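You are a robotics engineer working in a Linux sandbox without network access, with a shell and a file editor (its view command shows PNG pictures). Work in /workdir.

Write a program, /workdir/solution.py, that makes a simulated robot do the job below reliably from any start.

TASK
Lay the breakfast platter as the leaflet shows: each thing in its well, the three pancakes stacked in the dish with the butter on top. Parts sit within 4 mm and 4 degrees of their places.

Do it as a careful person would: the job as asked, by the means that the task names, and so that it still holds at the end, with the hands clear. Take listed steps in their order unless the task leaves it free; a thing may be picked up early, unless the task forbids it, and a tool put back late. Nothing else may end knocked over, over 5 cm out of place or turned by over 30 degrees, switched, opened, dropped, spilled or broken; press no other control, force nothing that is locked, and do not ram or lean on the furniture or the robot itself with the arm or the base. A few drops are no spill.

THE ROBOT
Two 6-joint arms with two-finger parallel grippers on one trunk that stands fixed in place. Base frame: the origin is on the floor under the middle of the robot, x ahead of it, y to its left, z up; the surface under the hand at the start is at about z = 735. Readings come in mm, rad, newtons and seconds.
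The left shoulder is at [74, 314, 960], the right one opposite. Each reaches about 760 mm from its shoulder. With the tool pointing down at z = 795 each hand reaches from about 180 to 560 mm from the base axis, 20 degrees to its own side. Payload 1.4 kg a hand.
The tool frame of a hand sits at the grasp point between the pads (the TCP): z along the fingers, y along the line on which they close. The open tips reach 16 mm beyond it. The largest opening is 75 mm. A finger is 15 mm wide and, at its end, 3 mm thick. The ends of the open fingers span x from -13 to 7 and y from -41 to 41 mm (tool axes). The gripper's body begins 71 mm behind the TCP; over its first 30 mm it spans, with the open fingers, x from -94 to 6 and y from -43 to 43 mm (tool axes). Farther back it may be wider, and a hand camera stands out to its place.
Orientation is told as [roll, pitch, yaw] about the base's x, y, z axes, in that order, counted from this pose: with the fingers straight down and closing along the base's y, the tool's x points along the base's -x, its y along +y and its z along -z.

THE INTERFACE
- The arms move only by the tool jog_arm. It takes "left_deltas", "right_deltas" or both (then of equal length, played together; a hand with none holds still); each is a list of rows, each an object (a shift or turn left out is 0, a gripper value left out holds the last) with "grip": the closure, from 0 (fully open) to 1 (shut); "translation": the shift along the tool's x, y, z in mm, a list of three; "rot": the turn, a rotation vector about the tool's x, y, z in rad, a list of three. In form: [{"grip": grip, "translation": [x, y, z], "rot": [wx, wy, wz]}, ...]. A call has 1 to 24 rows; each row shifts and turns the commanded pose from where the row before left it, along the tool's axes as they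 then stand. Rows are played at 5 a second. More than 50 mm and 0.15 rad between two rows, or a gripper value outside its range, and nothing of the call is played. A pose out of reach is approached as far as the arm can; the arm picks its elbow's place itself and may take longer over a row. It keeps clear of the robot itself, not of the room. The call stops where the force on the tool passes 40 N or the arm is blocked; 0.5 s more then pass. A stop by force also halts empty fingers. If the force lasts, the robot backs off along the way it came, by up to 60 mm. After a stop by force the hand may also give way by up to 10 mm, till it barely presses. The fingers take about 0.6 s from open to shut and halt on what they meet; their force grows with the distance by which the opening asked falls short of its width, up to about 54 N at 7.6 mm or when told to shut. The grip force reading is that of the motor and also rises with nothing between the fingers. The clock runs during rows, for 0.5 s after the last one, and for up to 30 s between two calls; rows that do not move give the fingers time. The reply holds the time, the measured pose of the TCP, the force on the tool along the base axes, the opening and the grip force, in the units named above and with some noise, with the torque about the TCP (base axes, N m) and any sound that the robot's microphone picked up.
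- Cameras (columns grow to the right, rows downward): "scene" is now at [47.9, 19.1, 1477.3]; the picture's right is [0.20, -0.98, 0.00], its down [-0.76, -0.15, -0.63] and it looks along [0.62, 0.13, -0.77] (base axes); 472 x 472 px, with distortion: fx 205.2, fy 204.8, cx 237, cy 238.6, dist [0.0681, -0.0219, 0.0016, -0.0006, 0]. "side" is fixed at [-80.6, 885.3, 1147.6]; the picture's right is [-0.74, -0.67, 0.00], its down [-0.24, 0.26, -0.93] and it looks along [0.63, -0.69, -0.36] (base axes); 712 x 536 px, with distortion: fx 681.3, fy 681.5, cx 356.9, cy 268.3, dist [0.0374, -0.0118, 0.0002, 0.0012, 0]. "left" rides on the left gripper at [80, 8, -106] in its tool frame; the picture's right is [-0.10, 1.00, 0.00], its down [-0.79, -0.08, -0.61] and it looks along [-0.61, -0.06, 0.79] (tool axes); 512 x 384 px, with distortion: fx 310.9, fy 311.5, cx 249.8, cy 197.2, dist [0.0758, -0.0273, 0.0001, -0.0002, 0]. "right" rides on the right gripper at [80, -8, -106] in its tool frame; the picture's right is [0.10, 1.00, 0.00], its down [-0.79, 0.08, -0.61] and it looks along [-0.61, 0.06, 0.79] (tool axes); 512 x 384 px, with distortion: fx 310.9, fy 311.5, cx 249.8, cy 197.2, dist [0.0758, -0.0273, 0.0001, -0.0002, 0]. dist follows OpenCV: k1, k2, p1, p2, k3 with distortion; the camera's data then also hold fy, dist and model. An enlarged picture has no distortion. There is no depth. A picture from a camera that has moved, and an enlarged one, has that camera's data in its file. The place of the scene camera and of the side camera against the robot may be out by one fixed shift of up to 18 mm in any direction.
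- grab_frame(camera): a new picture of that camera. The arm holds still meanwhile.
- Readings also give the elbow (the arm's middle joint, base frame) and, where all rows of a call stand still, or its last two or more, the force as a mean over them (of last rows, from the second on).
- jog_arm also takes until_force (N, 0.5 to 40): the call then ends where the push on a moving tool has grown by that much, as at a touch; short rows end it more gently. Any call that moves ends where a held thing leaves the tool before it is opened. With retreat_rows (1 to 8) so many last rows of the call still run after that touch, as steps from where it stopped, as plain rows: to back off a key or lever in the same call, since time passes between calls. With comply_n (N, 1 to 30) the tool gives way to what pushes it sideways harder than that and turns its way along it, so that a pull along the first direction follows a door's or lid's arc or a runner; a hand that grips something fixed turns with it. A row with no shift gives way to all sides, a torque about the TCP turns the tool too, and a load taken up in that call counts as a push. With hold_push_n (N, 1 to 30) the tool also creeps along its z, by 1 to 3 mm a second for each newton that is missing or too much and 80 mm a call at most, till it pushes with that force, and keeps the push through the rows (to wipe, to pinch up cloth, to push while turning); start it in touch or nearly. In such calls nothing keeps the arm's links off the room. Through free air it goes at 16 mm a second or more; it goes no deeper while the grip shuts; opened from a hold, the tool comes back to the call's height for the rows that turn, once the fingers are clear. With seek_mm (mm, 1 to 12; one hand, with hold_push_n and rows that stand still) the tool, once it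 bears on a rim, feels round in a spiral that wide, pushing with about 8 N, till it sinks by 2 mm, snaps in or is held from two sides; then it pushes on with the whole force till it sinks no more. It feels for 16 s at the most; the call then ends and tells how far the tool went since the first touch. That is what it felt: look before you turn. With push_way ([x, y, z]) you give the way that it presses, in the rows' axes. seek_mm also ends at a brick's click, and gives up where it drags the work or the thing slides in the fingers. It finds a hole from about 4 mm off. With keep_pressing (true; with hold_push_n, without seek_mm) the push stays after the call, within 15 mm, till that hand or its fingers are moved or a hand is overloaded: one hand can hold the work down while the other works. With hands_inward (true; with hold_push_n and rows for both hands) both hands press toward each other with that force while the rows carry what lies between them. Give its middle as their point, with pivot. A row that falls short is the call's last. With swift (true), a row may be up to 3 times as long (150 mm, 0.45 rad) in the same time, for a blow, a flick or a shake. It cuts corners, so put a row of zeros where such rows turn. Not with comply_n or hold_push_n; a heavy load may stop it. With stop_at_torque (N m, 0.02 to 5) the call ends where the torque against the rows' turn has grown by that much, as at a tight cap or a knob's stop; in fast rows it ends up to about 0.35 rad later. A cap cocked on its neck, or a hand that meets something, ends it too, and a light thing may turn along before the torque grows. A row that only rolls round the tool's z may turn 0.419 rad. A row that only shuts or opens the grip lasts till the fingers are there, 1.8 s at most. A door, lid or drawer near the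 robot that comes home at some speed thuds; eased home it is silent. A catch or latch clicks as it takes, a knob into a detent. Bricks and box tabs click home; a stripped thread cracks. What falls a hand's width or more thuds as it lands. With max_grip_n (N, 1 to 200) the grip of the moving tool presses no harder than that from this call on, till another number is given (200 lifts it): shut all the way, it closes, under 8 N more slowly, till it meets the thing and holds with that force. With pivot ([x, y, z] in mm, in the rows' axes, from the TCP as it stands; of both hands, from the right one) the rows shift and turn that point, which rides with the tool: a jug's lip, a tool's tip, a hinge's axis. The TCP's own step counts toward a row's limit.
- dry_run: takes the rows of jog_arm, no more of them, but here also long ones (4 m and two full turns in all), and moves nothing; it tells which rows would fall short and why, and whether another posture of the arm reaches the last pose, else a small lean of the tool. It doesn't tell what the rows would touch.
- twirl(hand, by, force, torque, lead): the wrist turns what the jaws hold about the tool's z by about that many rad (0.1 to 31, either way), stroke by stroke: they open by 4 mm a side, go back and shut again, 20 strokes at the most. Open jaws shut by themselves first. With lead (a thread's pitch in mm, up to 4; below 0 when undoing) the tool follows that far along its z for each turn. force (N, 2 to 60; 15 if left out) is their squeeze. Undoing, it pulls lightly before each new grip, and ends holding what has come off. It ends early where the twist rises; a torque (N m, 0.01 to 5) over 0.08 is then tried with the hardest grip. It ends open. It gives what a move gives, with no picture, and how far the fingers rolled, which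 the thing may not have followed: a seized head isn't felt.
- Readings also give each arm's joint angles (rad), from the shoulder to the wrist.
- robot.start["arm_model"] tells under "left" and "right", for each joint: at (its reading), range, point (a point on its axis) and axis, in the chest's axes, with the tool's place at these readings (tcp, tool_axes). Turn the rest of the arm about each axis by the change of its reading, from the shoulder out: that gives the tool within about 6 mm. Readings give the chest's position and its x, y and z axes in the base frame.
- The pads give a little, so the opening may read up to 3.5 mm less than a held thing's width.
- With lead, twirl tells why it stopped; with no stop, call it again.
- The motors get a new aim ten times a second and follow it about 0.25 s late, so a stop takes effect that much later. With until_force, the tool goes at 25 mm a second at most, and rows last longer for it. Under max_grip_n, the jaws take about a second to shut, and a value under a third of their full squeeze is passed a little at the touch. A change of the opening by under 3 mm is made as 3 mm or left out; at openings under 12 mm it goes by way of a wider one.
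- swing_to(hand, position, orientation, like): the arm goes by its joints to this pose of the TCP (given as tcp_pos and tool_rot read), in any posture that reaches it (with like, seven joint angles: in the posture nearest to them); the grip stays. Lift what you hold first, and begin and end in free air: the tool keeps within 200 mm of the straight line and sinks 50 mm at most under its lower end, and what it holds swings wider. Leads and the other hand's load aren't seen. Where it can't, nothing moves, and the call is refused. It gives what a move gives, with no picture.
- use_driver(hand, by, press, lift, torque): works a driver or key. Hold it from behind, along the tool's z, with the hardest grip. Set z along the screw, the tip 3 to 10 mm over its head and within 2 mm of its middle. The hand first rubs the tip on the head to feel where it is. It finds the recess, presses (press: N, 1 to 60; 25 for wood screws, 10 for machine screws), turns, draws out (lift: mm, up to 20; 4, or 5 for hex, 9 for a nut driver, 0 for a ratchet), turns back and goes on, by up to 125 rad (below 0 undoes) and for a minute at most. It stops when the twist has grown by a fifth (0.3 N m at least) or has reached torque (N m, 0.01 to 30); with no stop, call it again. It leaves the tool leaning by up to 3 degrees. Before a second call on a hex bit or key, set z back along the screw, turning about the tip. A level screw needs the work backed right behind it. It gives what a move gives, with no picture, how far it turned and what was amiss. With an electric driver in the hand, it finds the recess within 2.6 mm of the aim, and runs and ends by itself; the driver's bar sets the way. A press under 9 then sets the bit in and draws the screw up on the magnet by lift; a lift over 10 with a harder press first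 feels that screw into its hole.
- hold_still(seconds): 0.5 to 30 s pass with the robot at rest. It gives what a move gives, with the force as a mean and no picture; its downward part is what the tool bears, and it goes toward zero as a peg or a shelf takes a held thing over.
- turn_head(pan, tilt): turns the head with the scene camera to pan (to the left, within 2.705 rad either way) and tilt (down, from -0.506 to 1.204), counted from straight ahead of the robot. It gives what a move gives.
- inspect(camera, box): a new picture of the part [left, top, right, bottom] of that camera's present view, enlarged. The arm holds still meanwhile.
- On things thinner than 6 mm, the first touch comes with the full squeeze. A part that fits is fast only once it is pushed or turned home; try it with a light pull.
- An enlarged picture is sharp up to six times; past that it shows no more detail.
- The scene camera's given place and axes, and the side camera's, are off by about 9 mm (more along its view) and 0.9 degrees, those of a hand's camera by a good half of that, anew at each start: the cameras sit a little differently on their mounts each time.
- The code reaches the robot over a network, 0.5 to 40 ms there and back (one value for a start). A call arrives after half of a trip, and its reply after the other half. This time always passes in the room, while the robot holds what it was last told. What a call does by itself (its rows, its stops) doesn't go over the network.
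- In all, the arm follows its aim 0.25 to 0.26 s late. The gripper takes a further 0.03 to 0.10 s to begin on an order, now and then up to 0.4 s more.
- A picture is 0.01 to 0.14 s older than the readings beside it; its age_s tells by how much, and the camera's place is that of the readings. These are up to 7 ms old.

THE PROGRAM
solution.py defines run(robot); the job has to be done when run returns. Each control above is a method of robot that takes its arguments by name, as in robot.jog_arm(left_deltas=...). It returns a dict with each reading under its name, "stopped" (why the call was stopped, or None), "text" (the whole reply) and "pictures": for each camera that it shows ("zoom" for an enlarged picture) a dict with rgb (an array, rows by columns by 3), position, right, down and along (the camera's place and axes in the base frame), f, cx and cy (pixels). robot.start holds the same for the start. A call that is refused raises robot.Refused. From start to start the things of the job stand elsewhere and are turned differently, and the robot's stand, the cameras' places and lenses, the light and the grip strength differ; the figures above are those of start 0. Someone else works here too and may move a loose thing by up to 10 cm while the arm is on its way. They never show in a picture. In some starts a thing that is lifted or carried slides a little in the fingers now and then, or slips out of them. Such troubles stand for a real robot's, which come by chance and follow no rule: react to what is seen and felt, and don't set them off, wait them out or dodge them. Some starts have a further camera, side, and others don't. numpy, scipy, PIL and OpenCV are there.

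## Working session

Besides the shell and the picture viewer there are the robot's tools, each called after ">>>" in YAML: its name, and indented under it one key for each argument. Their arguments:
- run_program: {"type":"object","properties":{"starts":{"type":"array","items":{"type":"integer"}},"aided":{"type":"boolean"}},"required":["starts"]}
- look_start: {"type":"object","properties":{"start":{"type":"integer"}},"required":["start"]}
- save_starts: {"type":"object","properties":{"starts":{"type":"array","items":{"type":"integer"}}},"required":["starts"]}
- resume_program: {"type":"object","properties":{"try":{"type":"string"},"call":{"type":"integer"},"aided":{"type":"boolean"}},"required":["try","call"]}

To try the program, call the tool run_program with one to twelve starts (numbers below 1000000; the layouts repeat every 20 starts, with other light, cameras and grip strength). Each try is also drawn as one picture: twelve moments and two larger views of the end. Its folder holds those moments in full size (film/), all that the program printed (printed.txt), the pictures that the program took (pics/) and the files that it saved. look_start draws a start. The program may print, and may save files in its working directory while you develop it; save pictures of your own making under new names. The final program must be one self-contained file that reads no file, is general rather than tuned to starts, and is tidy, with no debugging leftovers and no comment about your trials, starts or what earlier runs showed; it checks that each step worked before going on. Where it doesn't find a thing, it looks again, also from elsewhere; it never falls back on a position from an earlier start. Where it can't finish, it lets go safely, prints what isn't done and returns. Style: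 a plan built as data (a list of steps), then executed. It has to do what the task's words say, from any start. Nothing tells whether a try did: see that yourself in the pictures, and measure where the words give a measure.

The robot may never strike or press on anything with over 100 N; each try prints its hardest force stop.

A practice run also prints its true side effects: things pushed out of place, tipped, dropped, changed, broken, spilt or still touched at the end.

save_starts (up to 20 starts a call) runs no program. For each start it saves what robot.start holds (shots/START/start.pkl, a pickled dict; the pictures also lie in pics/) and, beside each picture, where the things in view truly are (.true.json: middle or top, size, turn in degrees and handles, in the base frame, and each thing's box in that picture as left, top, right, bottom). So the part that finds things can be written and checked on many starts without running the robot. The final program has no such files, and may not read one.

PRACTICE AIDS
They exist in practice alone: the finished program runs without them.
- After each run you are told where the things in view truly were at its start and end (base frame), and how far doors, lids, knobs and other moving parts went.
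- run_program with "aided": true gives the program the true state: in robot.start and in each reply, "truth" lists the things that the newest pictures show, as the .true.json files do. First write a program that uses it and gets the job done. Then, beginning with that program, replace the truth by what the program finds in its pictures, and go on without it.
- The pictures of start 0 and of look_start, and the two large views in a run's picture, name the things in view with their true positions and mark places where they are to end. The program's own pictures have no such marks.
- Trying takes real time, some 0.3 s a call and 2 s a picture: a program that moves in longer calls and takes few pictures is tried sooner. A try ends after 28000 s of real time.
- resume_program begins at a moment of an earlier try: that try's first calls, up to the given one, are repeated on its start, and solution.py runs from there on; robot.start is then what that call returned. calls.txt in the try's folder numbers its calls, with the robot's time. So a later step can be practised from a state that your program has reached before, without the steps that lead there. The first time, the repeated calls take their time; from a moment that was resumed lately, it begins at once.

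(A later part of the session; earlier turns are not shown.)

```bash
cd /workdir && cat dev/src/i_planner.py dev/src/j_arm.py dev/src/k_plan.py
```

```text
# ---------------------------------------------------------------- planning

CLUTTER_TOP = TABLE + 125
MOVE_COST = 3.
# Spare opening, room around the fingers, whether unknown things count, and the cost of doing without.
CLEARANCES = ((4, 2, False, 2), (9, 2, False, 1), (9, 4, False, .8), (18, 4, False, .6), (18, 10, False, .4), (9, 2, True, 2.5))


class Room:
    """What a hand has to keep clear of."""

    def __init__(self, world, without=None):
        self.heights = world.heights(without)
        slab = (np.abs(grid_in(world.slab.pose)) < (160, 445)).all(-1) * np.float32(world.slab.pose[2, 3] + 33)
        self.solid = np.maximum.reduce([self.heights, world.leaflet, slab])
        self.feared = np.where(world.clutter, np.maximum(self.solid, CLUTTER_TOP), self.solid)
        self.grown = {}

    def gap(self, points, margin, feared=False):
        """The least height of the points above anything within `margin` mm of them."""
        if (margin, feared) not in self.grown:
            self.grown[margin, feared] = cv2.dilate(self.feared if feared else self.solid, disc(margin)).reshape(-1)
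        return (points[..., 2] - self.grown[margin, feared][cells(points)]).min(-1)

    def hand_gap(self, hand, q, T, opening, margin, feared=False):
        """The same for a whole hand; its body and wrist are given more room than its fingers."""
        return np.minimum.reduce([self.gap(finger_points(T, opening), margin, feared),
                                  self.gap(apply(T, BODY_POINTS), margin + 6, feared) - margin - 2,
                                  self.gap(motor_centres(hand, q, T), margin + 36, feared) - MOTOR_RADIUS - margin])


def posture(model, T):
    """Joint angles for tool poses, and a cost for lying near the arm's limits: infinite beyond them."""
    q, spare = joints_for(model.hand, inverse(model.base()) @ T)
    slack = np.minimum(q - model.values[2] - JOINT_RANGE[0], JOINT_RANGE[1] - q + model.values[2]).min(-1)
    cost = np.maximum(30 - spare, 0) / 25 + np.maximum(.25 - slack, 0) * 6
    return q, np.where((spare > 4) & (slack > .08), cost, np.inf)


def strain(model, T, width, room):
    """How awkward it is to hold something of that width with the tool at each of the poses T."""
    q, cost = posture(model, T)
    cost = cost + 4 * (1 + T[..., 2, 2]) + 5 * np.abs(T[..., 2, 1])
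    width = np.broadcast_to(width, cost.shape)
    ok = np.isfinite(cost) & (T[..., 2, 2] < -.45) & (np.abs(T[..., 2, 1]) < .5)
    ok[ok] = room.hand_gap(model.hand, q[ok], T[ok], width[ok] + 4, 0) > .8
    for spare, margin, feared, price in CLEARANCES:
        cost[ok] += price * (room.hand_gap(model.hand, q[ok], T[ok], width[ok] + spare, margin, feared) < .8)
    return np.where(ok, cost, np.inf)


def levelled(T, depth=8.):
    """Tool poses turned about their pads until the fingers close on a level line."""
    y = unit(T[..., :3, 1] * (1, 1, 0))
    z = unit(T[..., :3, 2] - y * (y * T[..., :3, 2]).sum(-1, keepdims=True))
    level = T.copy()
    level[..., :3, :] = np.stack([np.cross(y, z), y, z, T[..., :3, 3] + depth * (T[..., :3, 2] - z)], -1)
    return level


LYING = spun([rot_y(np.pi / 2)], 12)
# How each kind may be put down on the way; upright if it is not listed.
RESTING_ATTITUDES = {'cup': spun(FLAT, 12), 'butter': spun(FLAT, 4, np.pi / 2), 'fork': spun(FLAT, 12), 'spoon': spun(FLAT, 12),
                     'napkin': LYING, 'cruet': FLAT + LYING, 'egg': FLAT + LYING}


def resting_places(world, thing, room, count=14):
    """Poses, well spread, at which a thing can be left for a moment; each with a cost."""
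    shape, platter = thing.shape, world.platter
    high, low = cv2.dilate(room.feared, disc(8)).reshape(-1), cv2.erode(room.heights, disc(8)).reshape(-1)
    spots = apply(platter, np.insert(np.mgrid[-170:171:10, -400:401:10].reshape(2, -1).T, 2, 0, axis=1).astype(float))
    hollows = [apply(platter, np.array([x, y, -WELL_DEPTH])) for x, y, _ in ROUND_WELLS.values()]
    hollows = [spot for spot in hollows if room.gap(spot[None], 14) > -1]
    places = []
    for R in RESTING_ATTITUDES.get(thing.kind, FLAT):
        points = shape.points[:150] @ R.T
        lift = -(shape.vertices @ R[2]).min()
        under = cells(spots[:, None] + points)
        level = high[under].max(1)
        flat = (level - low[under].min(1) < .5) & (level < PLATTER_TOP + 1) & world.on_table[under].all(1)
        free = np.c_[spots[flat, :2], level[flat]]
        chosen = []
        if len(free):
            nearest = 60 + np.abs(free[:, 1] - platter[1, 3]).max() - np.abs(free[:, 1] - platter[1, 3])
            while len(chosen) < count and nearest.max() > 30:
                chosen.append(free[nearest.argmax()])
                nearest = np.minimum(nearest, np.linalg.norm(free - chosen[-1], axis=1) * (1.3 - np.abs(free[:, 1] - platter[1, 3]) / 500))
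        risk = 2. if thing.kind == 'egg' else .7 if thing.kind == 'cruet' and R[2, 2] < .5 else 0.
        places += [(pose(R, spot + lift * UP), risk) for spot in chosen]
        if thing.kind == 'egg':
            places += [(pose(R, spot + lift * UP), .5) for spot in hollows]
    return places


@dataclass
class Move:
    """One pick and place: the hand, the tool's pose in the thing's frame, and where the thing is to go."""
    hand: str
    grasp: np.ndarray
    held: np.ndarray            # the thing's pose in the tool's frame once the fingers have shut
    width: float
    target: np.ndarray
    final: bool


def plan_move(world, models, thing, goal, ready=None):
    """The first move of the easiest way to the goal, or to any resting place if there is no goal.

    `ready` is a hand that hovers over the thing, with its tool's pose; grasps close to that are preferred.
    """
    room, table = Room(world, thing), GRASPS[thing.kind]

    def strains(tools, spare=0):
        return np.array([strain(models[hand], tools, table.width + spare, room) for hand in SIDES])

    tools = thing.pose @ table.poses
    slant = np.abs(tools[..., 2, 1])
    pick = np.hstack([strains(tools, 3), strains(levelled(tools), 3 + 12 * slant) + np.where(slant < .6, 12 * slant, np.inf)])
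    pick, tools = pick + table.cost, np.vstack([tools, levelled(tools)])
    for hand, tool in thing.failures:
        pick[list(SIDES).index(hand)] += 2.5 * (angle_between(tool, tools) < .45)
    if ready is not None:
        pick[list(SIDES).index(ready[0])] -= np.maximum(1.2 - 2 * angle_between(ready[1], tools), 0)
    places = [] if goal is None else [(goal, 0.)]
    put = np.array([1.3 * strains(T @ table.poses).min(1) for T, _ in places]).reshape((-1,) + pick[:, 0].shape)
    if goal is None or (pick.min(1) + put[0]).min() > MOVE_COST + 2:
        stops = resting_places(world, thing, room)
        there = np.array([strains(T @ table.poses, 3).min(1) + risk / 2 for T, risk in stops]).reshape((-1,) + put.shape[1:])
        onward = np.zeros(len(stops)) if goal is None else np.full(len(stops), np.inf)
        for _ in range(0 if goal is None else 3):
            best = np.concatenate([put, there + onward[:, None, None]]).min(0)
            onward = (there + table.cost + best).min((1, 2)) + MOVE_COST
        places, put = places + stops, np.concatenate([put, there + onward[:, None, None]])
    total = pick.min(1) + put
    if not np.isfinite(total).any():
        raise Trouble(f'no way to move the {thing.kind}')
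    place, hand, grasp = np.unravel_index(total.argmin(), total.shape)
    variant, target = pick[hand, :, grasp].argmin(), places[place][0]
    move = Move(list(SIDES)[hand], inverse(thing.pose) @ tools[variant, grasp], inverse(table.poses[variant % len(table.poses), grasp]),
                table.width[grasp], target, target is goal)
    move.cost = total.min()
    return move


def viewpoints(model, room, target, distance, leans, margin=16):
    """Tool poses in free air from which the hand's camera sees a point ahead of the fingers; their joint angles; costs."""
    mount = model.mount()
    sight = mount[:3, :3] @ unit(np.array([0, -.27, 1]))
    upright = pose(aligning(DOWN @ sight, -UP) @ DOWN)
    upright[:3, 3] = distance * UP - upright[:3, :3] @ mount[:3, 3]
    T = np.array([pose(lean @ rot_z(roll), target) for lean in leans for roll in around(18)]) @ upright
    q, cost = posture(model, T)
    ok = np.isfinite(cost) & (T[:, 2, 2] < -.3)
    ok[ok] = room.hand_gap(model.hand, q[ok], T[ok], FULL_OPENING, margin, True) > margin
    return T[ok], q[ok], cost[ok]


def within_reach(model, T):
    """Tool poses drawn toward the shoulder, and turned at the wrist, as far as is needed to reach them."""
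    base = model.base()
    for _ in range(3):
        lack = np.maximum(5 - joints_for(model.hand, inverse(base) @ T)[1], 0)
        wrist = T[..., :3, 3] - T[..., :3, :3] @ WRIST_TO_TCP
        T = shifted(T, unit((shoulder(model.hand) - wrist) * (1, 1, 0)) * lack[..., None])
    q = np.clip(joints_for(model.hand, inverse(base) @ T)[0], *(JOINT_RANGE + model.values[2] + [[.06], [-.06]]))
    return base @ np.array([forward(model.hand, row) for row in q.reshape(-1, 6)]).reshape(T.shape)


def crossing(model, start, end, level):
    """Tool poses from one pose to another; with `level`, such that a load turns about the vertical where it can."""
    hand, base, t = model.hand, model.base(), np.linspace(0, 1, 25)[:, None]
    q0, q1 = (joints_for(hand, inverse(base) @ T)[0] for T in (start, end))
    path = np.array([base @ forward(hand, q) for q in q0 + t * (q1 - q0)])
    change = end[:3, :3] @ start[:3, :3].T
    yaw = 2 * np.arctan2(change[1, 0] - change[0, 1], 1 + np.trace(change))
    for spin in sorted(yaw + np.array([-2, 0, 2]) * np.pi, key=abs) if level else ():
        rest, even = turn_of(rot_z(-spin) @ change), path.copy()
        even[:, :3, :3] = [rot_z(spin * s) @ turn(rest * s) @ start[:3, :3] for s in t.ravel()]
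        q, cost = posture(model, within_reach(model, even))
        if np.isfinite(cost[2:-2]).all() and np.abs(np.diff(q, axis=0)).max() < .5:
            return even
    return path


def arch(heights):
    """The lowest curve over these heights that does not sag anywhere."""
    i, j, k = np.ogrid[(slice(len(heights)),) * 3]
    chords = heights[i] + (heights[j] - heights[i]) * (k - i) / np.maximum(j - i, 1)
    return np.where((i <= k) & (k <= j), chords, -np.inf).max((0, 1))


def way_over(model, room, start, end, opening, load=None, margin=16):
    """Three legs of tool poses: up, across just above everything on the way, and down."""
    across = crossing(model, start, end, load is not None)
    for _ in range(2):
        q = joints_for(model.hand, inverse(model.base()) @ across)[0]
        gap = room.hand_gap(model.hand, q, across, opening, margin, True)
        if load is not None:
            gap = np.minimum(gap, room.gap(apply(across, load), margin, True))
        needed = across[:, 2, 3] + np.maximum(margin - gap, 0)
        across[:, 2, 3] = arch(needed)
        across = within_reach(model, across)
    up, down = (within_reach(model, np.array([shifted(T, z * UP) for z in np.linspace(0, top[2, 3] - T[2, 3], 6)]))
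                for T, top in ((start, across[0]), (end, across[-1])))
    return [up, across, down[::-1]]


# ---------------------------------------------------------------- moving an arm

FRICTION = np.array([.006, .024, .015, .014, .012, .012])   # how far a moving joint trails its aim
NIMBLENESS = np.array([.004, .003, .003, .012, .012, .02])  # how freely each joint is used for small corrections
NEGLIGIBLE = np.array([.0008, .002, .002, .0015, .002, .006])


def reading(reply, hand):
    return pose(Rotation.from_euler('xyz', reply[hand + '_tool_rot']).as_matrix() @ DOWN, reply[hand + '_tcp_pos'])


class Arm:
    """One arm. All poses that it takes and gives are true poses in the world's frame."""

    def __init__(self, robot, hand):
        self.robot, self.hand = robot, hand
        self.command = reading(robot.start, hand)
        self.model = ArmModel(hand, inverse(self.command) @ View(robot.start['pictures'][hand], hand).told)
        self.offset = np.eye(4)         # a correction of the model that holds near the present pose
        self.in_step = True             # whether `command` is known to be the robot's own
        self.parked = False
        self.load = self.held = None    # the thing in the hand, and its pose in the tool's frame
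        self.note(robot.start)

    def note(self, reply):
        self.reply, self.opening = reply, reply[self.hand + '_opening']
        self.q = joints_for(self.hand, reading(reply, self.hand))[0]

    @property
    def aim(self):
        return joints_for(self.hand, self.command)[0]

    @property
    def tool(self):
        return self.offset @ self.model.tool(self.q, self.aim - self.q)

    def readings_for(self, path, drive=0.):
        return np.array([self.model.readings_for(inverse(self.offset) @ T, drive) for T in path])

    def jog(self, rows, **options):
        self.parked = False
        self.note(self.robot.jog_arm(**{self.hand + '_deltas': rows}, **options))

    def play(self, aims, grip=None):
        """Give the motors one aim after another, a row for each unless the step is too long for one."""
        rows, last = [], self.aim
        for aim in aims:
            step = twist_between(self.command, forward(self.hand, aim), self.command[:3, 3])
            parts = int(max(np.linalg.norm(step[:3]) / 40, np.linalg.norm(step[3:]) / .12, np.abs(aim - last).max() / .2)) + 1
            for q in np.linspace(last, aim, parts + 1)[1:]:
                step, self.command = inverse(self.command) @ forward(self.hand, q), forward(self.hand, q)
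                rows.append({'translation': step[:3, 3].tolist(), 'rot': turn_of(step).tolist()})
            last = aim
        if grip is not None:
            rows[0]['grip'] = grip
        for part in np.array_split(rows, -(-len(rows) // 24)):
            self.jog(list(part))
            if self.reply['stopped'] or 'out of reach' in self.reply['text']:
                self.in_step, self.command = False, reading(self.reply, self.hand)
                raise Trouble(f'the {self.hand} arm stopped: {self.reply["stopped"] or "out of reach"}')

    def get_in_step(self):
        """Make the measured pose the commanded one, which is unknown after a stop or a search by feel."""
        T = reading(self.reply, self.hand)
        self.note(self.robot.swing_to(hand=self.hand, position=T[:3, 3].tolist(), like=self.reply[self.hand + '_joint angles'],
                                      orientation=Rotation.from_matrix(T[:3, :3] @ DOWN).as_euler('xyz').tolist()))
        self.command, self.in_step = T, True

    def follow(self, legs, pace=30., grip=None):
        """Go along legs of tool poses, at about `pace` mm a row, aiming ahead by what friction takes."""
        aims, lead = [], np.clip(self.aim - self.q, -FRICTION, FRICTION)
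        for leg in legs:
            q = self.readings_for(leg)
            length = np.maximum(np.linalg.norm(np.diff(leg[:, :3, 3], axis=0), axis=1), 270 * np.abs(np.diff(q, axis=0)).max(1))
            run = np.r_[0, np.cumsum(length)]
            if run[-1] < 1:
                continue
            at = np.linspace(0, run[-1], int(run[-1] / pace) + 2)
            q = np.stack([np.interp(at, run, column) for column in q.T], 1)
            for here, step in zip(q, np.gradient(q, axis=0)):
                lead = np.where(np.abs(step) > .0015, np.sign(step) * FRICTION, lead)
                aims.append(here + lead)
        self.play(aims + [(aims or [self.aim])[-1]], grip)

    def travel(self, T, room, opening=None, margin=16):
        """Go to a pose by way of free air, opening the fingers to a given width on the way."""
        self.offset = np.eye(4)
        load = None if self.load is None else apply(self.held, self.load.shape.points[:200])
        legs = way_over(self.model, room, self.tool, within_reach(self.model, T), max(self.opening, opening or 0), load, margin)
        self.follow(legs, 36 if load is None else 28, None if opening is None else closure(opening))

    def go_straight(self, T, grip=None):
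        start = self.tool
        step = twist_between(start, T, start[:3, 3])
        self.follow([within_reach(self.model, np.array([twisted(start, s * step, start[:3, 3]) for s in np.linspace(0, 1, 6)]))], 10, grip)

    def rise(self, by):
        self.go_straight(shifted(self.tool, by * UP))

    def settle(self, T, point, across=.8, height=1.3, tries=9):
        """Edge the tool toward T until a point in the tool's frame is near enough; return what that point still lacks.

        The wrist does most of the work, as the big joints stick and jump.
        """
        weights = 1 / np.array([.3, .3, 1, DEG, DEG, DEG])
        for tries_left in range(tries, -1, -1):
            miss = twist_between(self.tool, T, apply(self.tool, point))
            if not tries_left or (np.linalg.norm(miss[:2]) < across and abs(miss[2]) < height):
                return miss[:3]
            tool, pivots, axes = chain(self.hand, self.q)
            J = np.c_[np.cross(axes, apply(tool, point) - pivots), axes].T * weights[:, None]
            step = np.linalg.solve(J.T @ J + np.diag(NIMBLENESS ** -2), J.T @ (miss * weights))
            way, lead = np.sign(step), self.aim - self.q
            lead = np.where(np.abs(step) > NEGLIGIBLE, way * np.maximum(lead * way, .6 * FRICTION) + .8 * step, .7 * lead)
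            self.play([self.q + np.clip(lead, -FRICTION - .035, FRICTION + .035)])

    def relax(self):
        """Stop pushing on whatever the hand touches."""
        self.play([self.q + np.clip(self.aim - self.q, -.4 * FRICTION, .4 * FRICTION)])

    def feel_for_hole(self):
        self.jog([{}, {}], hold_push_n=6, seek_mm=4, push_way=(-self.command[2, :3]).tolist())
        self.get_in_step()

    def shut(self, force):
        """Close the fingers until they stand still."""
        self.jog([{'grip': 1.}, {}], max_grip_n=force)
        for _ in range(4):
            before = self.opening
            self.jog([{}])
            if before - self.opening < .6:
                break

    def open(self, width):
        self.load = self.held = None
        self.jog([{'grip': closure(width)}, {}])

    def look(self):
        view = View(self.robot.grab_frame(camera=self.hand)['pictures'][self.hand], self.hand)
        view.pose = self.tool @ self.model.mount()
        view.blockers = [apply(self.tool, hand_triangles(self.opening))]
        view.slack = .3
        if self.load is not None:
            self.load.pose = self.tool @ self.held
        return view


def closure(opening):
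    return float(np.clip(1 - opening / FULL_OPENING, 0, 1))


# ---------------------------------------------------------------- the plan

@dataclass(eq=False)
class Step:
    """Put a thing of this kind over the middle of a well or slot."""
    kind: str
    well: str
    height: float = 0.          # of its bottom above the well's floor
    sinks: float = 0.           # how far it goes into a close fit
    let_go: float = 0.          # how far above its place it is let go, where the fingers can follow it no deeper
    attitude: np.ndarray = field(default_factory=lambda: np.eye(3))
    thing: Thing = None

    @property
    def seat(self):
        """The thing's place in the platter's frame."""
        x, y = {**ROUND_WELLS, **SLOTS}[self.well][:2]
        return pose(self.attitude, (x, y, self.height - WELL_DEPTH - (SHAPES[self.kind].vertices @ self.attitude[2]).min()))


PLAN = [
    Step('dish', 'dish', sinks=WELL_DEPTH),
    Step('pancake', 'dish', 9.9),
    Step('pancake', 'dish', 33.9),
    Step('pancake', 'dish', 57.9),
    Step('butter', 'dish', 81.9),
    Step('egg cup', 'egg cup', sinks=WELL_DEPTH),
    Step('cruet', 'cruet', sinks=WELL_DEPTH),
    Step('pot', 'pot', sinks=WELL_DEPTH),
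    Step('egg', 'egg cup', 27.9),
    Step('lid', 'pot', 33.8, sinks=6),
    Step('cup', 'cup', sinks=WELL_DEPTH, attitude=rot_z(-np.pi / 2)),
    Step('napkin', 'napkin', attitude=rot_y(np.pi / 2)),
    Step('spoon', 'spoon', let_go=2),
    Step('fork', 'fork', let_go=2),
]
```

```bash
cd /workdir && cat dev/src/l_job.py
```

```text
# ---------------------------------------------------------------- doing the job

HEAD_TILT = 1.05
SEARCH_ORDER = ('dish', 'cup', 'napkin', 'pot', 'lid', 'egg cup', 'pancake', 'butter', 'spoon', 'fork', 'cruet', 'egg')
FOUND = .5


def log(*a): pass


class Job:
    def __init__(self, robot):
        self.robot, self.world, self.head = robot, None, np.eye(4)
        self.arms = {hand: Arm(robot, hand) for hand in SIDES}
        self.models = {hand: arm.model for hand, arm in self.arms.items()}
        self.steps = [replace(step) for step in PLAN]

    # -- getting ready

    def park(self, arm):
        if not arm.parked:
            side = SIDES[arm.hand]
            T = arm.model.base() @ pose(rot_z(.9 * side) @ DOWN, (220, 540 * side, 980))
            if self.world is None:
                arm.follow([crossing(arm.model, arm.tool, T, False)])
            else:
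                arm.travel(T, Room(self.world), margin=25)
            arm.parked = True

    def use(self, hand):
        """Hand out an arm, with the other one out of its way."""
        self.park(next(arm for arm in self.arms.values() if arm.hand != hand))
        return self.arms[hand]

    def overview(self):
        """The whole table in one sharp picture from the head."""
        for arm in self.arms.values():
            self.park(arm)
        lens = self.robot.start['pictures']['scene']
        size = int(.62 * lens['f'])
        corners = [(int(lens['cx'] + i * (size - 4)), int(lens['cy'] + .42 * lens['f'] - j * (size - 4)))
                   for j in (1, 1.6) for i in (-1.5, -.5, .5)]
        view = mosaic([View(self.robot.inspect(camera='scene', box=[u, v, u + size, v + size])['pictures']['zoom'], 'scene')
                       for u, v in corners])
        view.pose, view.slack = self.head @ view.told, 1.5
        return view

    def prepare(self):
        self.robot.turn_head(pan=0., tilt=HEAD_TILT)
        for _ in range(3):
            view = self.overview()
            fit = fit_platter(view, search_platter(view, pose(p=(430, 0, PLATTER_TOP)), 200, 15 * DEG), (6, 4, 3, 2, 1.5, 1, 1))
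            if fit.match[0] > .7:
                break
        else:
            raise Trouble('the platter is not to be seen')
        centre = view.on_plane(view.project(fit.pose[:3, 3]), PLATTER_TOP)
        self.world = world = World(pose(rot_z(heading(fit.pose)), centre))
        self.head = world.platter @ inverse(fit.pose)
        view.pose = self.head @ view.told
        world.slab.pose = shifted(world.slab.pose, view.pose[:3, 3] - view.told[:3, 3])
        world.wood['scene'] = wood_tone(view, world.platter)
        world.find_boards(view)
        world.find_leaflet(view)
        world.things = sorted((Thing(step.kind) for step in self.steps), key=lambda thing: SEARCH_ORDER.index(thing.kind))
        for thing in world.things:
            self.spot(thing, view)
        world.find_clutter(view)
        for hand in SIDES:
            self.calibrate(self.use(hand))
        world.slab.pose = pose(p=SLAB_CENTRE + np.mean([model.values[0, :3] for model in self.models.values()], 0))

    def calibrate(self, arm, count=10):
        """Learn the arm's errors from pictures of the platter, taken in postures as unlike as can be."""
        world, room = self.world, Room(self.world)
        spots = apply(world.platter, np.array([(0., 0, 0), (-40, 90, 0), (-40, -90, 0), (40, 90, 0), (40, -90, 0)]))
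        options = [viewpoints(arm.model, room, spot, 265, tilts((0, 1), (18, 6), (36, 10)), 45) for spot in spots]
        T, q, cost = (np.concatenate(column) for column in zip(*options))
        q, novelty, waiting, tones = q * (2, 1.5, 1, 1, 1.5, .7), 2 - cost + T[:, 2, 2] * -.1, [], []
        for _ in range(count + 6):
            chosen = novelty.argmax()
            novelty = np.minimum(novelty, np.linalg.norm(q - q[chosen], axis=1) - .3 * cost)
            novelty[chosen] = -np.inf
            arm.travel(T[chosen], room, FULL_OPENING, 45)
            waiting.append((arm.look(), arm.q, arm.aim - arm.q))
            for sighting in waiting[::-1]:
                view, joints, drive = sighting
                view.pose = arm.model.tool(joints, drive) @ arm.model.mount()
                view.blockers = []
                fit = fit_platter(view, search_platter(view, world.platter, 60, 9 * DEG), (8, 6, 5, 4, 3, 2, 1.5, 1, .7))
                if fit.match[0] < .75 or fit.sight[0] < .2:
                    break
                waiting.pop()
                tones.append(wood_tone(view, fit.pose))
                log('cal', arm.hand, fit.pose[:3, 3] - world.platter[:3, 3])
                lever = np.eye(6)
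                lever[:3, 3:] = np.cross(np.eye(3), view.pose[:3, 3] - fit.pose[:3, 3])
                arm.model.learn(joints, drive, world.platter @ inverse(fit.pose) @ view.pose, lever.T @ fit.information @ lever)
            if len(tones) >= count:
                break
        if len(tones) < 5:
            raise Trouble(f'the {arm.hand} camera does not make out the platter')
        world.wood[arm.hand] = np.median(tones, 0)

    # -- finding and measuring

    def spot(self, thing, view, near=None):
        """Search a picture for a lost thing."""
        world = self.world
        world.mark_wells(view)
        fit = world.search(thing, view, near)
        if fit is not None and fit.grade > .3:
            fit = world.refine(thing, fit.pose, [view], world.resting(thing))
        log('spot', thing.kind, fit and (fit.pose[:3, 3], fit.grade))
        if fit is not None and fit.grade > FOUND:
            view.slack = 2.
            thing.pose, thing.views = fit.pose, [view]
        return thing.pose is not None

    def lose(self, thing):
        if thing.pose is not None:
            thing.last_seen = thing.pose[:3, 3]
        thing.pose, thing.views = None, []

    def find(self, thing):
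        """Look for a lost thing from the head, then with the hands' cameras, nearest to where it last was first."""
        world = self.world
        if self.spot(thing, self.overview()):
            return
        x, y = world.platter[:2, 3]
        spots = [np.array([max(x + dx, 200), y + dy, BOARD_TOP]) for dx in (-170, 10, 170) for dy in range(-450, 451, 180)]
        origin = thing.last_seen if thing.last_seen is not None else np.array([0, y + 400 * (1 if thing.kind in LEFT_KINDS else -1), 0])
        for spot in sorted(spots, key=lambda spot: np.linalg.norm((spot - origin)[:2])):
            view = self.look_at(spot, 300)
            if view is not None and self.spot(thing, view):
                return
        raise Trouble(f'the {thing.kind} is nowhere to be seen')

    def look_at(self, point, distance, unlike=(), thing=None):
        """A hand's picture of a point: from straight above, or from a direction unlike those of some earlier pictures."""
        room, best = Room(self.world), (np.inf,)
        for hand, arm in self.arms.items():
            T, _, cost = viewpoints(arm.model, room, point, distance, tilts((0, 1), (15, 6), (30, 10), (45, 12), (58, 14)))
            eyes = (T @ arm.model.mount())[:, :3, 3]
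            way = unit(eyes - point)
            cost = cost + arm.parked * .6 + (3 * np.max([np.abs(way @ unit(view.pose[:3, 3] - point)) for view in unlike], 0) ** 2
                                             if unlike else 3 * (1 - way[:, 2]))
            sightline = point + way[:, None] * np.arange(36, 150, 4)[:, None] + 8 * UP
            cost += 3 * (Room(self.world, thing).gap(sightline, 14) < 0)
            if len(cost) and cost.min() < best[0]:
                best = (cost.min(), hand, T[cost.argmin()])
        if np.isfinite(best[0]):
            arm = self.use(best[1])
            arm.travel(best[2], room, FULL_OPENING)
            view = arm.look()
            self.anchor(arm, view)
            return view

    def anchor(self, arm, view):
        """Where a hand's picture shows the platter, let that correct the hand's pose, or the platter's if it has moved."""
        world = self.world
        hiding = view.blockers + [thing.triangles() for thing in world.others() if world.on_platter(thing.pose, 60)]
        if view.sees(apply(world.platter, PLATTER_EDGES[0]), hiding).sum() < 30:
            return
        start = world.platter
        fit = fit_platter(view, start, (5, 4, 3, 2, 1.5, 1, .7), hiding, lambda T: pull_toward(T, start, 2.5, .25 * DEG))
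        if fit.match[0] < .55:
            start = search_platter(view, world.platter, 110, 21 * DEG)
            other = fit_platter(view, start, (5, 4, 3, 2, 1.5, 1, .7), hiding, lambda T: pull_toward(T, start, 3, .6 * DEG))
            if other.match[0] < .7:
                log('no anchor', fit.match, other.match)
                return
            fit = other
        change = twist_between(world.platter, fit.pose, fit.pose[:3, 3])
        log('anchor', change[:3], change[3:] / DEG, fit.match[0], fit.sight[0])
        if np.linalg.norm(change[:2]) > 4 or abs(change[5]) > 1.2 * DEG:
            world.move_platter(fit.pose)
        correction = world.platter @ inverse(fit.pose)
        arm.offset, view.pose = correction @ arm.offset, correction @ view.pose
        view.blockers = [apply(correction, triangles) for triangles in view.blockers]
        if arm.load is not None:
            arm.load.pose = arm.tool @ arm.held

    def measure(self, thing, view):
        """Bring a thing's pose up to date with a hand's picture of it."""
        world = self.world
        world.mark_wells(view)
        prior = world.resting(thing)
        fit = world.fit(thing, thing.pose, [view], (6, 4, 3, 2, 1.5, 1), prior)
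        if fit.grade < LIKELY:
            other = world.search(thing, view, thing.pose[:3, 3])
            fit = other if other is not None and other.merit > fit.merit else fit
        if fit.grade < .4:
            self.lose(thing)
            raise Trouble(f'the {thing.kind} is not where it was')
        views = thing.views[-2:] + [view]
        joint = world.refine(thing, fit.pose, views, prior)
        if len(views) > 1 and (joint.match[-1] < fit.match[0] - .15 or min(joint.match) < .4):
            views = [view]
            joint = world.refine(thing, fit.pose, views, prior)
        log('measure', thing, joint)
        view.slack = 1.5
        thing.pose, thing.views = joint.pose, views

    def study(self, thing):
        """One picture does not tell which way an egg points: take more, from other sides."""
        for _ in range(3):
            if sum(view.camera != 'scene' for view in thing.views) >= 3:
                break
            view = self.look_at(thing.pose[:3, 3], 190, thing.views, thing)
            if view is None:
                break
            self.measure(thing, view)

    def measure_held(self, arm, view):
        """Measure how the load sits in the fingers."""
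        world, thing, tool, expected = self.world, arm.load, arm.tool, arm.load.pose
        pads = apply(tool, np.array([0, 0, 8.]))
        world.mark_wells(view)

        def fit_from(start):
            def prior(T):
                weights = np.diag(1 / np.array([2.5, 1, 2, 1.2 * DEG, 4 * DEG, 1.2 * DEG])) @ np.kron(np.eye(2), tool[:3, :3].T)
                lever = np.eye(6)
                lever[:3, 3:] = np.cross(np.eye(3), T[:3, 3] - pads)
                return weights @ lever, weights @ twist_between(T, start, pads)
            return world.fit(thing, start, [view], (4, 3, 2, 1.5, 1, 1), prior)
        fit = fit_from(expected)
        if fit.grade < LIKELY:
            slips = [np.r_[tool[:3, :3] @ (x, 0, z), tool[:3, 1] * a * DEG] for x in (-5, 0, 5) for z in (0, 6) for a in (-24, -12, 0, 12, 24)]
            other = max((fit_from(twisted(expected, slip, pads)) for slip in slips), key=lambda fit: fit.merit)
            fit = other if other.merit > fit.merit + .1 else fit
        change = twist_between(expected, fit.pose, pads)
        log('held', thing, fit, change[:3] @ tool[:3, :3], change[3:] @ tool[:3, :3] / DEG)
        if fit.grade > .3:
            thing.pose, arm.held = fit.pose, inverse(tool) @ fit.pose

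    # -- moving things

    def below(self, step):
        """The step whose thing this step's thing rests on, if any."""
        earlier = [other for other in self.steps[:self.steps.index(step)] if other.well == step.well]
        return earlier[-1] if earlier else None

    def place_of(self, step):
        return self.world.platter @ step.seat

    def goal(self, step):
        """Where to let go: what goes into or onto another thing follows that thing's small offset."""
        T, below = shifted(self.place_of(step), step.let_go * UP), self.below(step)
        if below is not None:
            share = .5 if step.well == 'dish' else 1.
            T = shifted(T, share * (below.thing.pose - self.place_of(below))[:3, 3] * (1, 1, 0))
        return T

    def error(self, step):
        """How far a step's thing is from its place: a shift in mm and a turn in degrees."""
        T, place = step.thing.pose, self.place_of(step)
        if step.kind in ('napkin', 'pancake'):
            angle = np.arccos(min(abs(T[:3, 2] @ place[:3, 2]), 1))
        else:
            angle = angle_between(T, place @ symmetries(step.kind, 360)).min()
        return (T - place)[:3, 3], angle / DEG

    def done(self, step):
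        if step.thing is None or step.thing.pose is None:
            return False
        shift, angle = self.error(step)
        return np.linalg.norm(shift) < 3.2 and angle < 3.2

    def hover(self, arm, T, room, least, opening):
        """A pose above T at which the hand is clear of everything."""
        for height in range(least, 200, 10):
            above = within_reach(arm.model, shifted(T, height * UP))
            if room.hand_gap(arm.hand, posture(arm.model, above)[0], above, opening, 6) > 10:
                break
        return above

    def pick(self, thing, goal):
        """Look at a thing from close by, take it, and return the move that this begins."""
        world, ready = self.world, None
        for looks in range(5):
            if thing.kind == 'egg':
                self.study(thing)
            move = plan_move(world, self.models, thing, goal, ready)
            arm, T = self.use(move.hand), thing.pose @ move.grasp
            if ready and ready[0] == move.hand and angle_between(arm.tool, T) < .3 and np.linalg.norm((T - arm.tool)[:2, 3]) < 30:
                break
            room = Room(world)
            arm.travel(self.hover(arm, T, room, 55, FULL_OPENING), room, FULL_OPENING)
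            view, ready = arm.look(), (move.hand, arm.tool)
            if world.on_platter(thing.pose):
                self.anchor(arm, view)
            self.measure(thing, view)
        else:
            raise Trouble(f'no steady view of the {thing.kind}')
        room, q = Room(world, thing), posture(arm.model, T)[0]
        opening = next((move.width + spare for spare, margin in ((22, 6), (18, 3), (13, 2), (9, 2))
                        if room.hand_gap(arm.hand, q, T, move.width + spare, margin) > .8), move.width + 7)
        thing.failures.append((arm.hand, T))
        above, pads = self.hover(arm, T, Room(world), 20, opening), np.array([0, 0, 8.])
        arm.go_straight(above, closure(opening))
        arm.settle(above, pads, 1.5, 5, 3)
        arm.go_straight(shifted(T, 3 * UP))
        miss = arm.settle(T, pads, 1.2, 1.3, 7)
        if np.linalg.norm(miss) > 5:
            raise Trouble(f'the fingers did not get down around the {thing.kind}')
        arm.shut(GRASPS[thing.kind].force)
        log('pick', thing.kind, move.hand, move.cost, move.final, 'tilt', np.arccos(-T[2, 2]) / DEG, 'open', opening, 'miss', miss, 'opening', arm.opening, arm.reply[arm.hand + '_finger_force'])
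        if not -SQUASH.get(thing.kind, 5.5) < arm.opening - move.width < 6:
            raise Trouble(f'the fingers did not close on the {thing.kind} as expected')
        off = inverse(arm.tool) @ T
        arm.load, arm.held = thing, pose(rot_y(turn_of(off)[1]), off[:3, 3] * (1, 0, 1)) @ move.held
        thing.views = []
        arm.rise(25)
        thing.failures.pop()
        return move

    def release_pose(self, arm, target, room, steady):
        """The tool's pose that brings the load to a target, or to just above it; None if there is none.

        The load is turned as suits the arm best, and if `steady`, as little as may be.
        """
        T = target @ symmetries(arm.load.kind, 72) @ inverse(arm.held)
        T = np.concatenate([shifted(T, lift * UP) for lift in (0, 1.5, 3, 5)])
        cost = strain(arm.model, T, arm.opening, room) + 1.5 * (T[:, 2, 3] - T[0, 2, 3])
        cost += steady * np.minimum(3 * angle_between(arm.tool, T), 1.5)
        return T[cost.argmin()] if np.isfinite(cost).any() else None

    def put(self, move, step, origin):
        """Carry the load to the move's target, or to a resting place if the way it is held rules that out."""
        arm, world = self.arms[move.hand], self.world
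        thing, target, looked = arm.load, move.target, False
        for _ in range(4):
            room = Room(world, thing)
            T = self.release_pose(arm, self.goal(step) if move.final else target, room, looked)
            if T is None:
                log('cannot put', thing)
                move.final = False
                options = [origin] + [place for place, _ in resting_places(world, thing, room)]
                target = next((place for place in options if self.release_pose(arm, place, room, False) is not None), origin)
                T = self.release_pose(arm, target, room, False)
                T = target @ inverse(arm.held) if T is None else T
            if looked and angle_between(arm.tool, T) < .2 and np.linalg.norm((T - arm.tool)[:2, 3]) < 20:
                break
            arm.travel(shifted(T, 32 * UP), room)
            view, looked = arm.look(), True
            self.anchor(arm, view)
            self.measure_held(arm, view)
        self.lower(arm, T, step.sinks if move.final else 0)
        self.let_go(arm, room)
        view = arm.look()
        self.anchor(arm, view)
        self.measure(thing, view)
        if thing.kind == 'egg':
            self.study(thing)

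    def lower(self, arm, T, sinks):
        """Lower the load until the tool is at T; where it has to sink into a close fit, feel for that if need be."""
        load = apply(T @ arm.held, arm.load.shape.vertices)
        foot = apply(inverse(T), np.r_[(T @ arm.held)[:2, 3], load[:, 2].min()])
        arm.go_straight(shifted(T, (sinks + 7) * UP))
        miss = arm.settle(shifted(T, (sinks + 3) * UP), foot, .7, 1.5)
        log('above', miss)
        miss = arm.settle(shifted(T, -.7 * UP if sinks else .5 * UP), foot, 2.5 if sinks else 1., 1.3, 7)
        log('down', miss)
        if sinks and miss[2] < -2.2:
            arm.feel_for_hole()
            log('seek', twist_between(arm.tool, T, apply(arm.tool, foot))[:3], arm.reply['time'])
        else:
            arm.relax()

    def let_go(self, arm, room):
        """Open the fingers as far as there is room, and take the hand up and away."""
        thing, T, width = arm.load, arm.tool, max(arm.opening, GRASPS[arm.load.kind].width.min())
        thing.pose = T @ arm.held
        spare = next((spare for spare in (16, 12, 8) if room.hand_gap(arm.hand, arm.q, shifted(T, 3 * UP), width + spare, 3) > .8), 6)
        arm.open(width + spare)
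        log('opened', spare, (arm.tool - T)[:3, 3])
        arm.go_straight(self.hover(arm, T, Room(self.world), 55, FULL_OPENING))
        arm.open(FULL_OPENING)

    def in_the_way(self, step):
        """The topmost thing, if any, that lies on this step's thing or on its place."""
        supports = [other.thing for other in self.steps[:self.steps.index(step)] if other.well == step.well]
        thing, found = step.thing, []
        for T, level in ((thing.pose, thing.pose[2, 3]), (self.place_of(step), 0)):
            covered = np.zeros(GRID.shape[0] * GRID.shape[1], bool)
            covered[cells(apply(T, thing.shape.points))] = True
            found += [other for other in self.world.others(thing) if other not in supports
                      and other.pose[2, 3] > level and covered[cells(other.points())].sum() > 120]
        return max(found, key=lambda other: other.pose[2, 3], default=None)

    def carry_out(self, step):
        """Work on a step until its thing is measured to be in its place."""
        below = self.below(step)
        if below is not None and not self.done(below):
            return
        if step.thing is None:
            free = [thing for thing in self.world.things if thing.kind == step.kind and thing.seat is None]
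            step.thing = min(free, key=lambda thing: np.inf if thing.pose is None else np.linalg.norm((thing.pose - self.place_of(step))[:3, 3]))
            step.thing.seat = step.seat
        for _ in range(7):
            try:
                if step.thing.pose is None:
                    self.find(step.thing)
                if self.done(step):
                    return
                thing = self.in_the_way(step) or step.thing
                move = self.pick(thing, self.goal(step) if thing is step.thing else None)
                self.put(move, step, thing.pose)
                log('error', step.kind, *self.error(step))
            except Trouble as trouble:
                print(f'{step.kind}: {trouble}')
                self.recover()

    def recover(self):
        """Free the hands and bring them into open air."""
        for arm in self.arms.values():
            if not arm.parked:
                if arm.load is not None:
                    arm.load.pose = arm.tool @ arm.held
                    self.lose(arm.load)
                if not arm.in_step:
                    arm.get_in_step()
                arm.open(min(arm.opening + 14, FULL_OPENING))
                arm.rise(60)


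SQUASH = {'pancake': 12}      # how far soft food gives between the pads
LEFT_KINDS = ('dish', 'pancake', 'butter', 'egg cup', 'egg')


def symmetries(kind, steps):
    """Turns about a thing's own axis that make no difference to the job."""
    count = len(GRASPS[kind].poses)
    return np.array([pose(rot_z(a)) for a in around(steps if count > 4 else count)])


def run(robot):
    job = Job(robot)
    job.prepare()
    for step in job.steps:
        job.carry_out(step)
    for arm in job.arms.values():
        job.park(arm)
```

```bash
cd /workdir && cat dev/hook.py dev/snap.py dev/load.py dev/ed.py dev/show.py dev/vis.py; ls runs | tail -20; ls runs/017_start1; ls dev
```

```text
# ---- dev hook
import pickle, time, traceback, sys
np.set_printoptions(precision=1, suppress=True, linewidth=220)
CALLS = []; LINES = []; REPLAY = False
def fmt(a):
    if isinstance(a, Thing): return a.kind
    if isinstance(a, Fit): return 'p%s z%s g%.2f m%s s%s' % (a.pose[:3, 3], np.array2string(a.pose[:3, 2], precision=2), a.grade, ','.join('%.2f' % x for x in a.match), ','.join('%.2f' % x for x in a.sight))
    if isinstance(a, (float, np.floating)): return '%.2f' % a
    if isinstance(a, tuple): return ' '.join(map(fmt, a))
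    return str(a)
def log(*a): LINES.append('[%d] ' % len(CALLS) + ' '.join(map(fmt, a)))
_print = print
def print(*a): log('PRINT', *a); _print(*a)
class Spy:
    def __init__(s, robot): s.r = robot; s.start = robot.start; s.Refused = robot.Refused
    def __getattr__(s, name):
        def call(**k):
            try: r = getattr(s.r, name)(**k)
            except s.r.Refused as e: CALLS.append((name, k, {'refused': str(e)})); raise
            d = dict(r); d['pictures'] = {c: dict(p, rgb=cv2.imencode('.png', np.ascontiguousarray(p['rgb']))[1]) for c, p in (r.get('pictures') or {}).items()}
            CALLS.append((name, k, d)); return r
        return call
_run = run
def run(robot):
    t0 = time.time()
    try: _run(Spy(robot))
    except Exception: log(traceback.format_exc()); _print(traceback.format_exc()[-900:])
    log('end', 'real %.0f' % (time.time() - t0))
    if not REPLAY:
        pickle.dump((dict(robot.start), CALLS), open('calls.pkl', 'wb')); open('log.txt', 'w').write('\n'.join(LINES) + '\n')

# ---- dev snapshots
import zlib
SNAPS = []
_vinit = View.__init__
def _vi(s, p, c): _vinit(s, p, c); s.idx = len(CALLS)
View.__init__ = _vi
import io
class _P(pickle.Pickler):
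    def persistent_id(s, o):
        if isinstance(o, Spy): return ('robot',)
        if isinstance(o, View): return ('view', id(o), o.idx, o.camera, o.pose, o.slack, o.blockers)
        if isinstance(o, type) and o.__name__ in ('Job', 'Arm', 'ArmModel', 'World', 'Thing', 'Step', 'Move', 'Fit'): return ('class', o.__name__)
def _wrap(cls, name):
    f = getattr(cls, name)
    def g(s, *a, **k):
        b = io.BytesIO(); _P(b).dump((s, a, k)); SNAPS.append((len(CALLS), name, zlib.compress(b.getvalue(), 1)))
        return f(s, *a, **k)
    setattr(cls, name, g)
for _n in ('measure', 'measure_held', 'spot', 'anchor', 'pick', 'put', 'review', 'inspect'):
    if hasattr(Job, _n): _wrap(Job, _n)
_run2 = run
def run(robot):
    try: _run2(robot)
    finally:
        if not REPLAY: pickle.dump(SNAPS, open('snaps.pkl', 'wb'))
"""state(run, call, name) -> (job, args) as they were when that method was entered"""
import sys,pickle,glob,zlib,io,cv2,numpy as np,functools
sys.path.insert(0,'/workdir/dev')
import sol
from sol import *
import vis
np.set_printoptions(precision=2,suppress=True,linewidth=220)
def rundir(run): return glob.glob(f'/workdir/runs/{run}*' if '_' not in run else f'/workdir/runs/{run.replace("_","_start")}')[0]
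@functools.lru_cache(4)
def data(run): d=rundir(run); return pickle.load(open(d+'/calls.pkl','rb')),pickle.load(open(d+'/snaps.pkl','rb'))
def pic(run,i):
    p=list(data(run)[0][1][i-1][2]['pictures'].values())[0]; return dict(p,rgb=cv2.imdecode(p['rgb'],1))
@functools.lru_cache(30)
def rawview(run,i,cam):
    if cam=='scene' : return mosaic([View(pic(run,j),'scene') for j in range(i-5,i+1)])
    return View(pic(run,i),cam)
def unpack(run,blob):
    import copy; seen={}
    class U(pickle.Unpickler):
        def persistent_load(s,p):
            if p[0]=='robot': return None
            if p[0]=='class': return getattr(sol,p[1])
            if p[1] not in seen:
                v=copy.copy(rawview(run,p[2],p[3])); v.idx=p[2]; v.pose,v.slack,v.blockers=p[4:7]; seen[p[1]]=v
            return seen[p[1]]
    s,a,k=U(io.BytesIO(zlib.decompress(blob))).load(); return s,a
def state(run,call,name,nth=0): return unpack(run,[b for i,n,b in data(run)[1] if i==call and n==name][nth])
def states(run,name): return [(i,functools.partial(unpack,run,b)) for i,n,b in data(run)[1] if n==name]
def crop(view,items,centre=None,half=70,size=320,hiding=()):
    """enlarged crop with outlines: items = [(shape,T,colour)]"""
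    c=items[0][1][:3,3] if centre is None else centre
    uv=view.project(c); r=half/view.mm_per_pixel(c); k=size/(2*r)
    im=cv2.warpAffine(np.ascontiguousarray(view.rgb).astype(np.uint8),np.array([[k,0,size/2-k*uv[0]],[0,k,size/2-k*uv[1]]]),(size,size),flags=cv2.INTER_CUBIC)
    for shape,T,col in items:
        pts=outline(shape,T,view,hiding or view.blockers,120)[0]
        for p in (view.project(pts)-uv)*k+size/2: cv2.circle(im,(int(p[0]*4),int(p[1]*4)),4,col,-1,cv2.LINE_AA,2)
    return im
def fmt(a):
    if isinstance(a,Thing): return a.kind
    if isinstance(a,Fit): return 'p%s z%s g%.2f m%s s%s c%.2f'%(a.pose[:3,3].round(1),a.pose[:3,2],a.grade,np.array(a.match),np.array(a.sight),a.closeness)
    if isinstance(a,(float,np.floating)): return '%.2f'%a
    if isinstance(a,tuple): return ' '.join(map(fmt,a))
    return str(a)
def verbose(): sol.log=lambda *a: print(*map(fmt,a))
def edit(p,*pairs):
    p='/workdir/dev/src/'+p; s=open(p).read()
    for a,b in pairs:
        if isinstance(a,tuple): i=s.index(a[0]); a=s[i:s.index(a[1],i+1) if a[1] else None]
        assert s.count(a)==1,(s.count(a),a)
        s=s.replace(a,b)
    open(p,'w').write(s)
"""python show.py RUN a b : compact list of calls"""
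import sys,pickle,glob,numpy as np,re
np.set_printoptions(precision=1,suppress=True,linewidth=200)
st,calls=pickle.load(open('/workdir/runs/'+sys.argv[1].replace('_','_start')+'/calls.pkl','rb'))
hand='left'
for i in range(int(sys.argv[2]),int(sys.argv[3])+1):
    n,k,r=calls[i-1]
    if n in('grab_frame','inspect'): print(i,n,k); continue
    hand=k.get('hand') or ('left' if 'left_deltas' in k else 'right'); rows=k.get(hand+'_deltas',[])
    o={a:(np.round(b,2).tolist() if not isinstance(b,str) else b) for a,b in k.items() if 'deltas' not in a and a not in('like','position','orientation')}
    if 'refused' in r: print(i,n,'REFUSED',r['refused']); continue
    extra=[l for l in r['text'].split('\n') if not re.match(r'(time|left_|right_|chest|head)',l)]
    print(i,n[:5],hand[0],len(rows),[round(x['grip'],2) for x in rows if 'grip' in x],o or '','t%.1f'%r['time'],np.array(r[hand+'_tcp_pos']),'F',np.array(r[hand+'_contact_force']),'op',r[hand+'_opening'],r[hand+'_finger_force'],' '.join(extra)[:260])
import cv2,numpy as np
def sheet(ims,cols,name,w=None,labels=None):
    out=[]
    for i,im in enumerate(ims):
        im=np.ascontiguousarray(im)
        if w: im=cv2.resize(im,(w,int(im.shape[0]*w/im.shape[1])),interpolation=cv2.INTER_AREA if w<im.shape[1] else cv2.INTER_CUBIC)
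        if labels is not None: cv2.putText(im,str(labels[i]),(4,16),0,.5,(255,255,0),1,cv2.LINE_AA)
        out.append(im)
    H=max(i.shape[0] for i in out); W=max(i.shape[1] for i in out)
    rows=-(-len(out)//cols); S=np.zeros((rows*H,cols*W,3),np.uint8)
    for i,im in enumerate(out): S[i//cols*H:i//cols*H+im.shape[0],i%cols*W:i%cols*W+im.shape[1]]=im
    cv2.imwrite('/workdir/pics/'+name+'.png',S[...,::-1])
009_start37
009_start38
009_start39
010_start1
011_start1
012_start1
013_start1
013_start2
013_start3
014_start1
014_start2
015_start1
015_start2
016_start1
017_start1
017_start18
017_start2
017_start3
018_start1
018_start2
calls.pkl
calls.txt
film
film.png
log.txt
pics
printed.txt
snaps.pkl
solution.py
anch_017_1.pkl
anch_017_18.pkl
anch_017_2.pkl
anch_017_3.pkl
build.sh
cal.py
cal20.pkl
cam.py
clear.py
col.pkl
data.py
dset.py
ed.py
exp1.py
exp2.py
exp3.py
exp4.py
exp5.py
exp6.py
exp7.py
exp8.py
exp_body.py
f1.py
f2.py
f3.py
f4.py
fitbody.py
fitplay.py
g1.py
g2.py
harness.py
hook.py
kin.py
load.py
mkanch.py
models20.pkl
p1.py
p2.py
p3.py
par.sh
plat.py
poses14.pkl
r7.sh
refposes.pkl
replay.py
resnap.py
show.py
side17.pkl
snap.py
sol.py
src
t1.py
t10.py
t11.py
t2.py
t3.py
t4.py
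t5.py
t6.py
t7.py
t8.py
t9.py
tools_list.py
track.py
truth.py
v1.py
v2.py
v3.py
v4.py
vis.py
```

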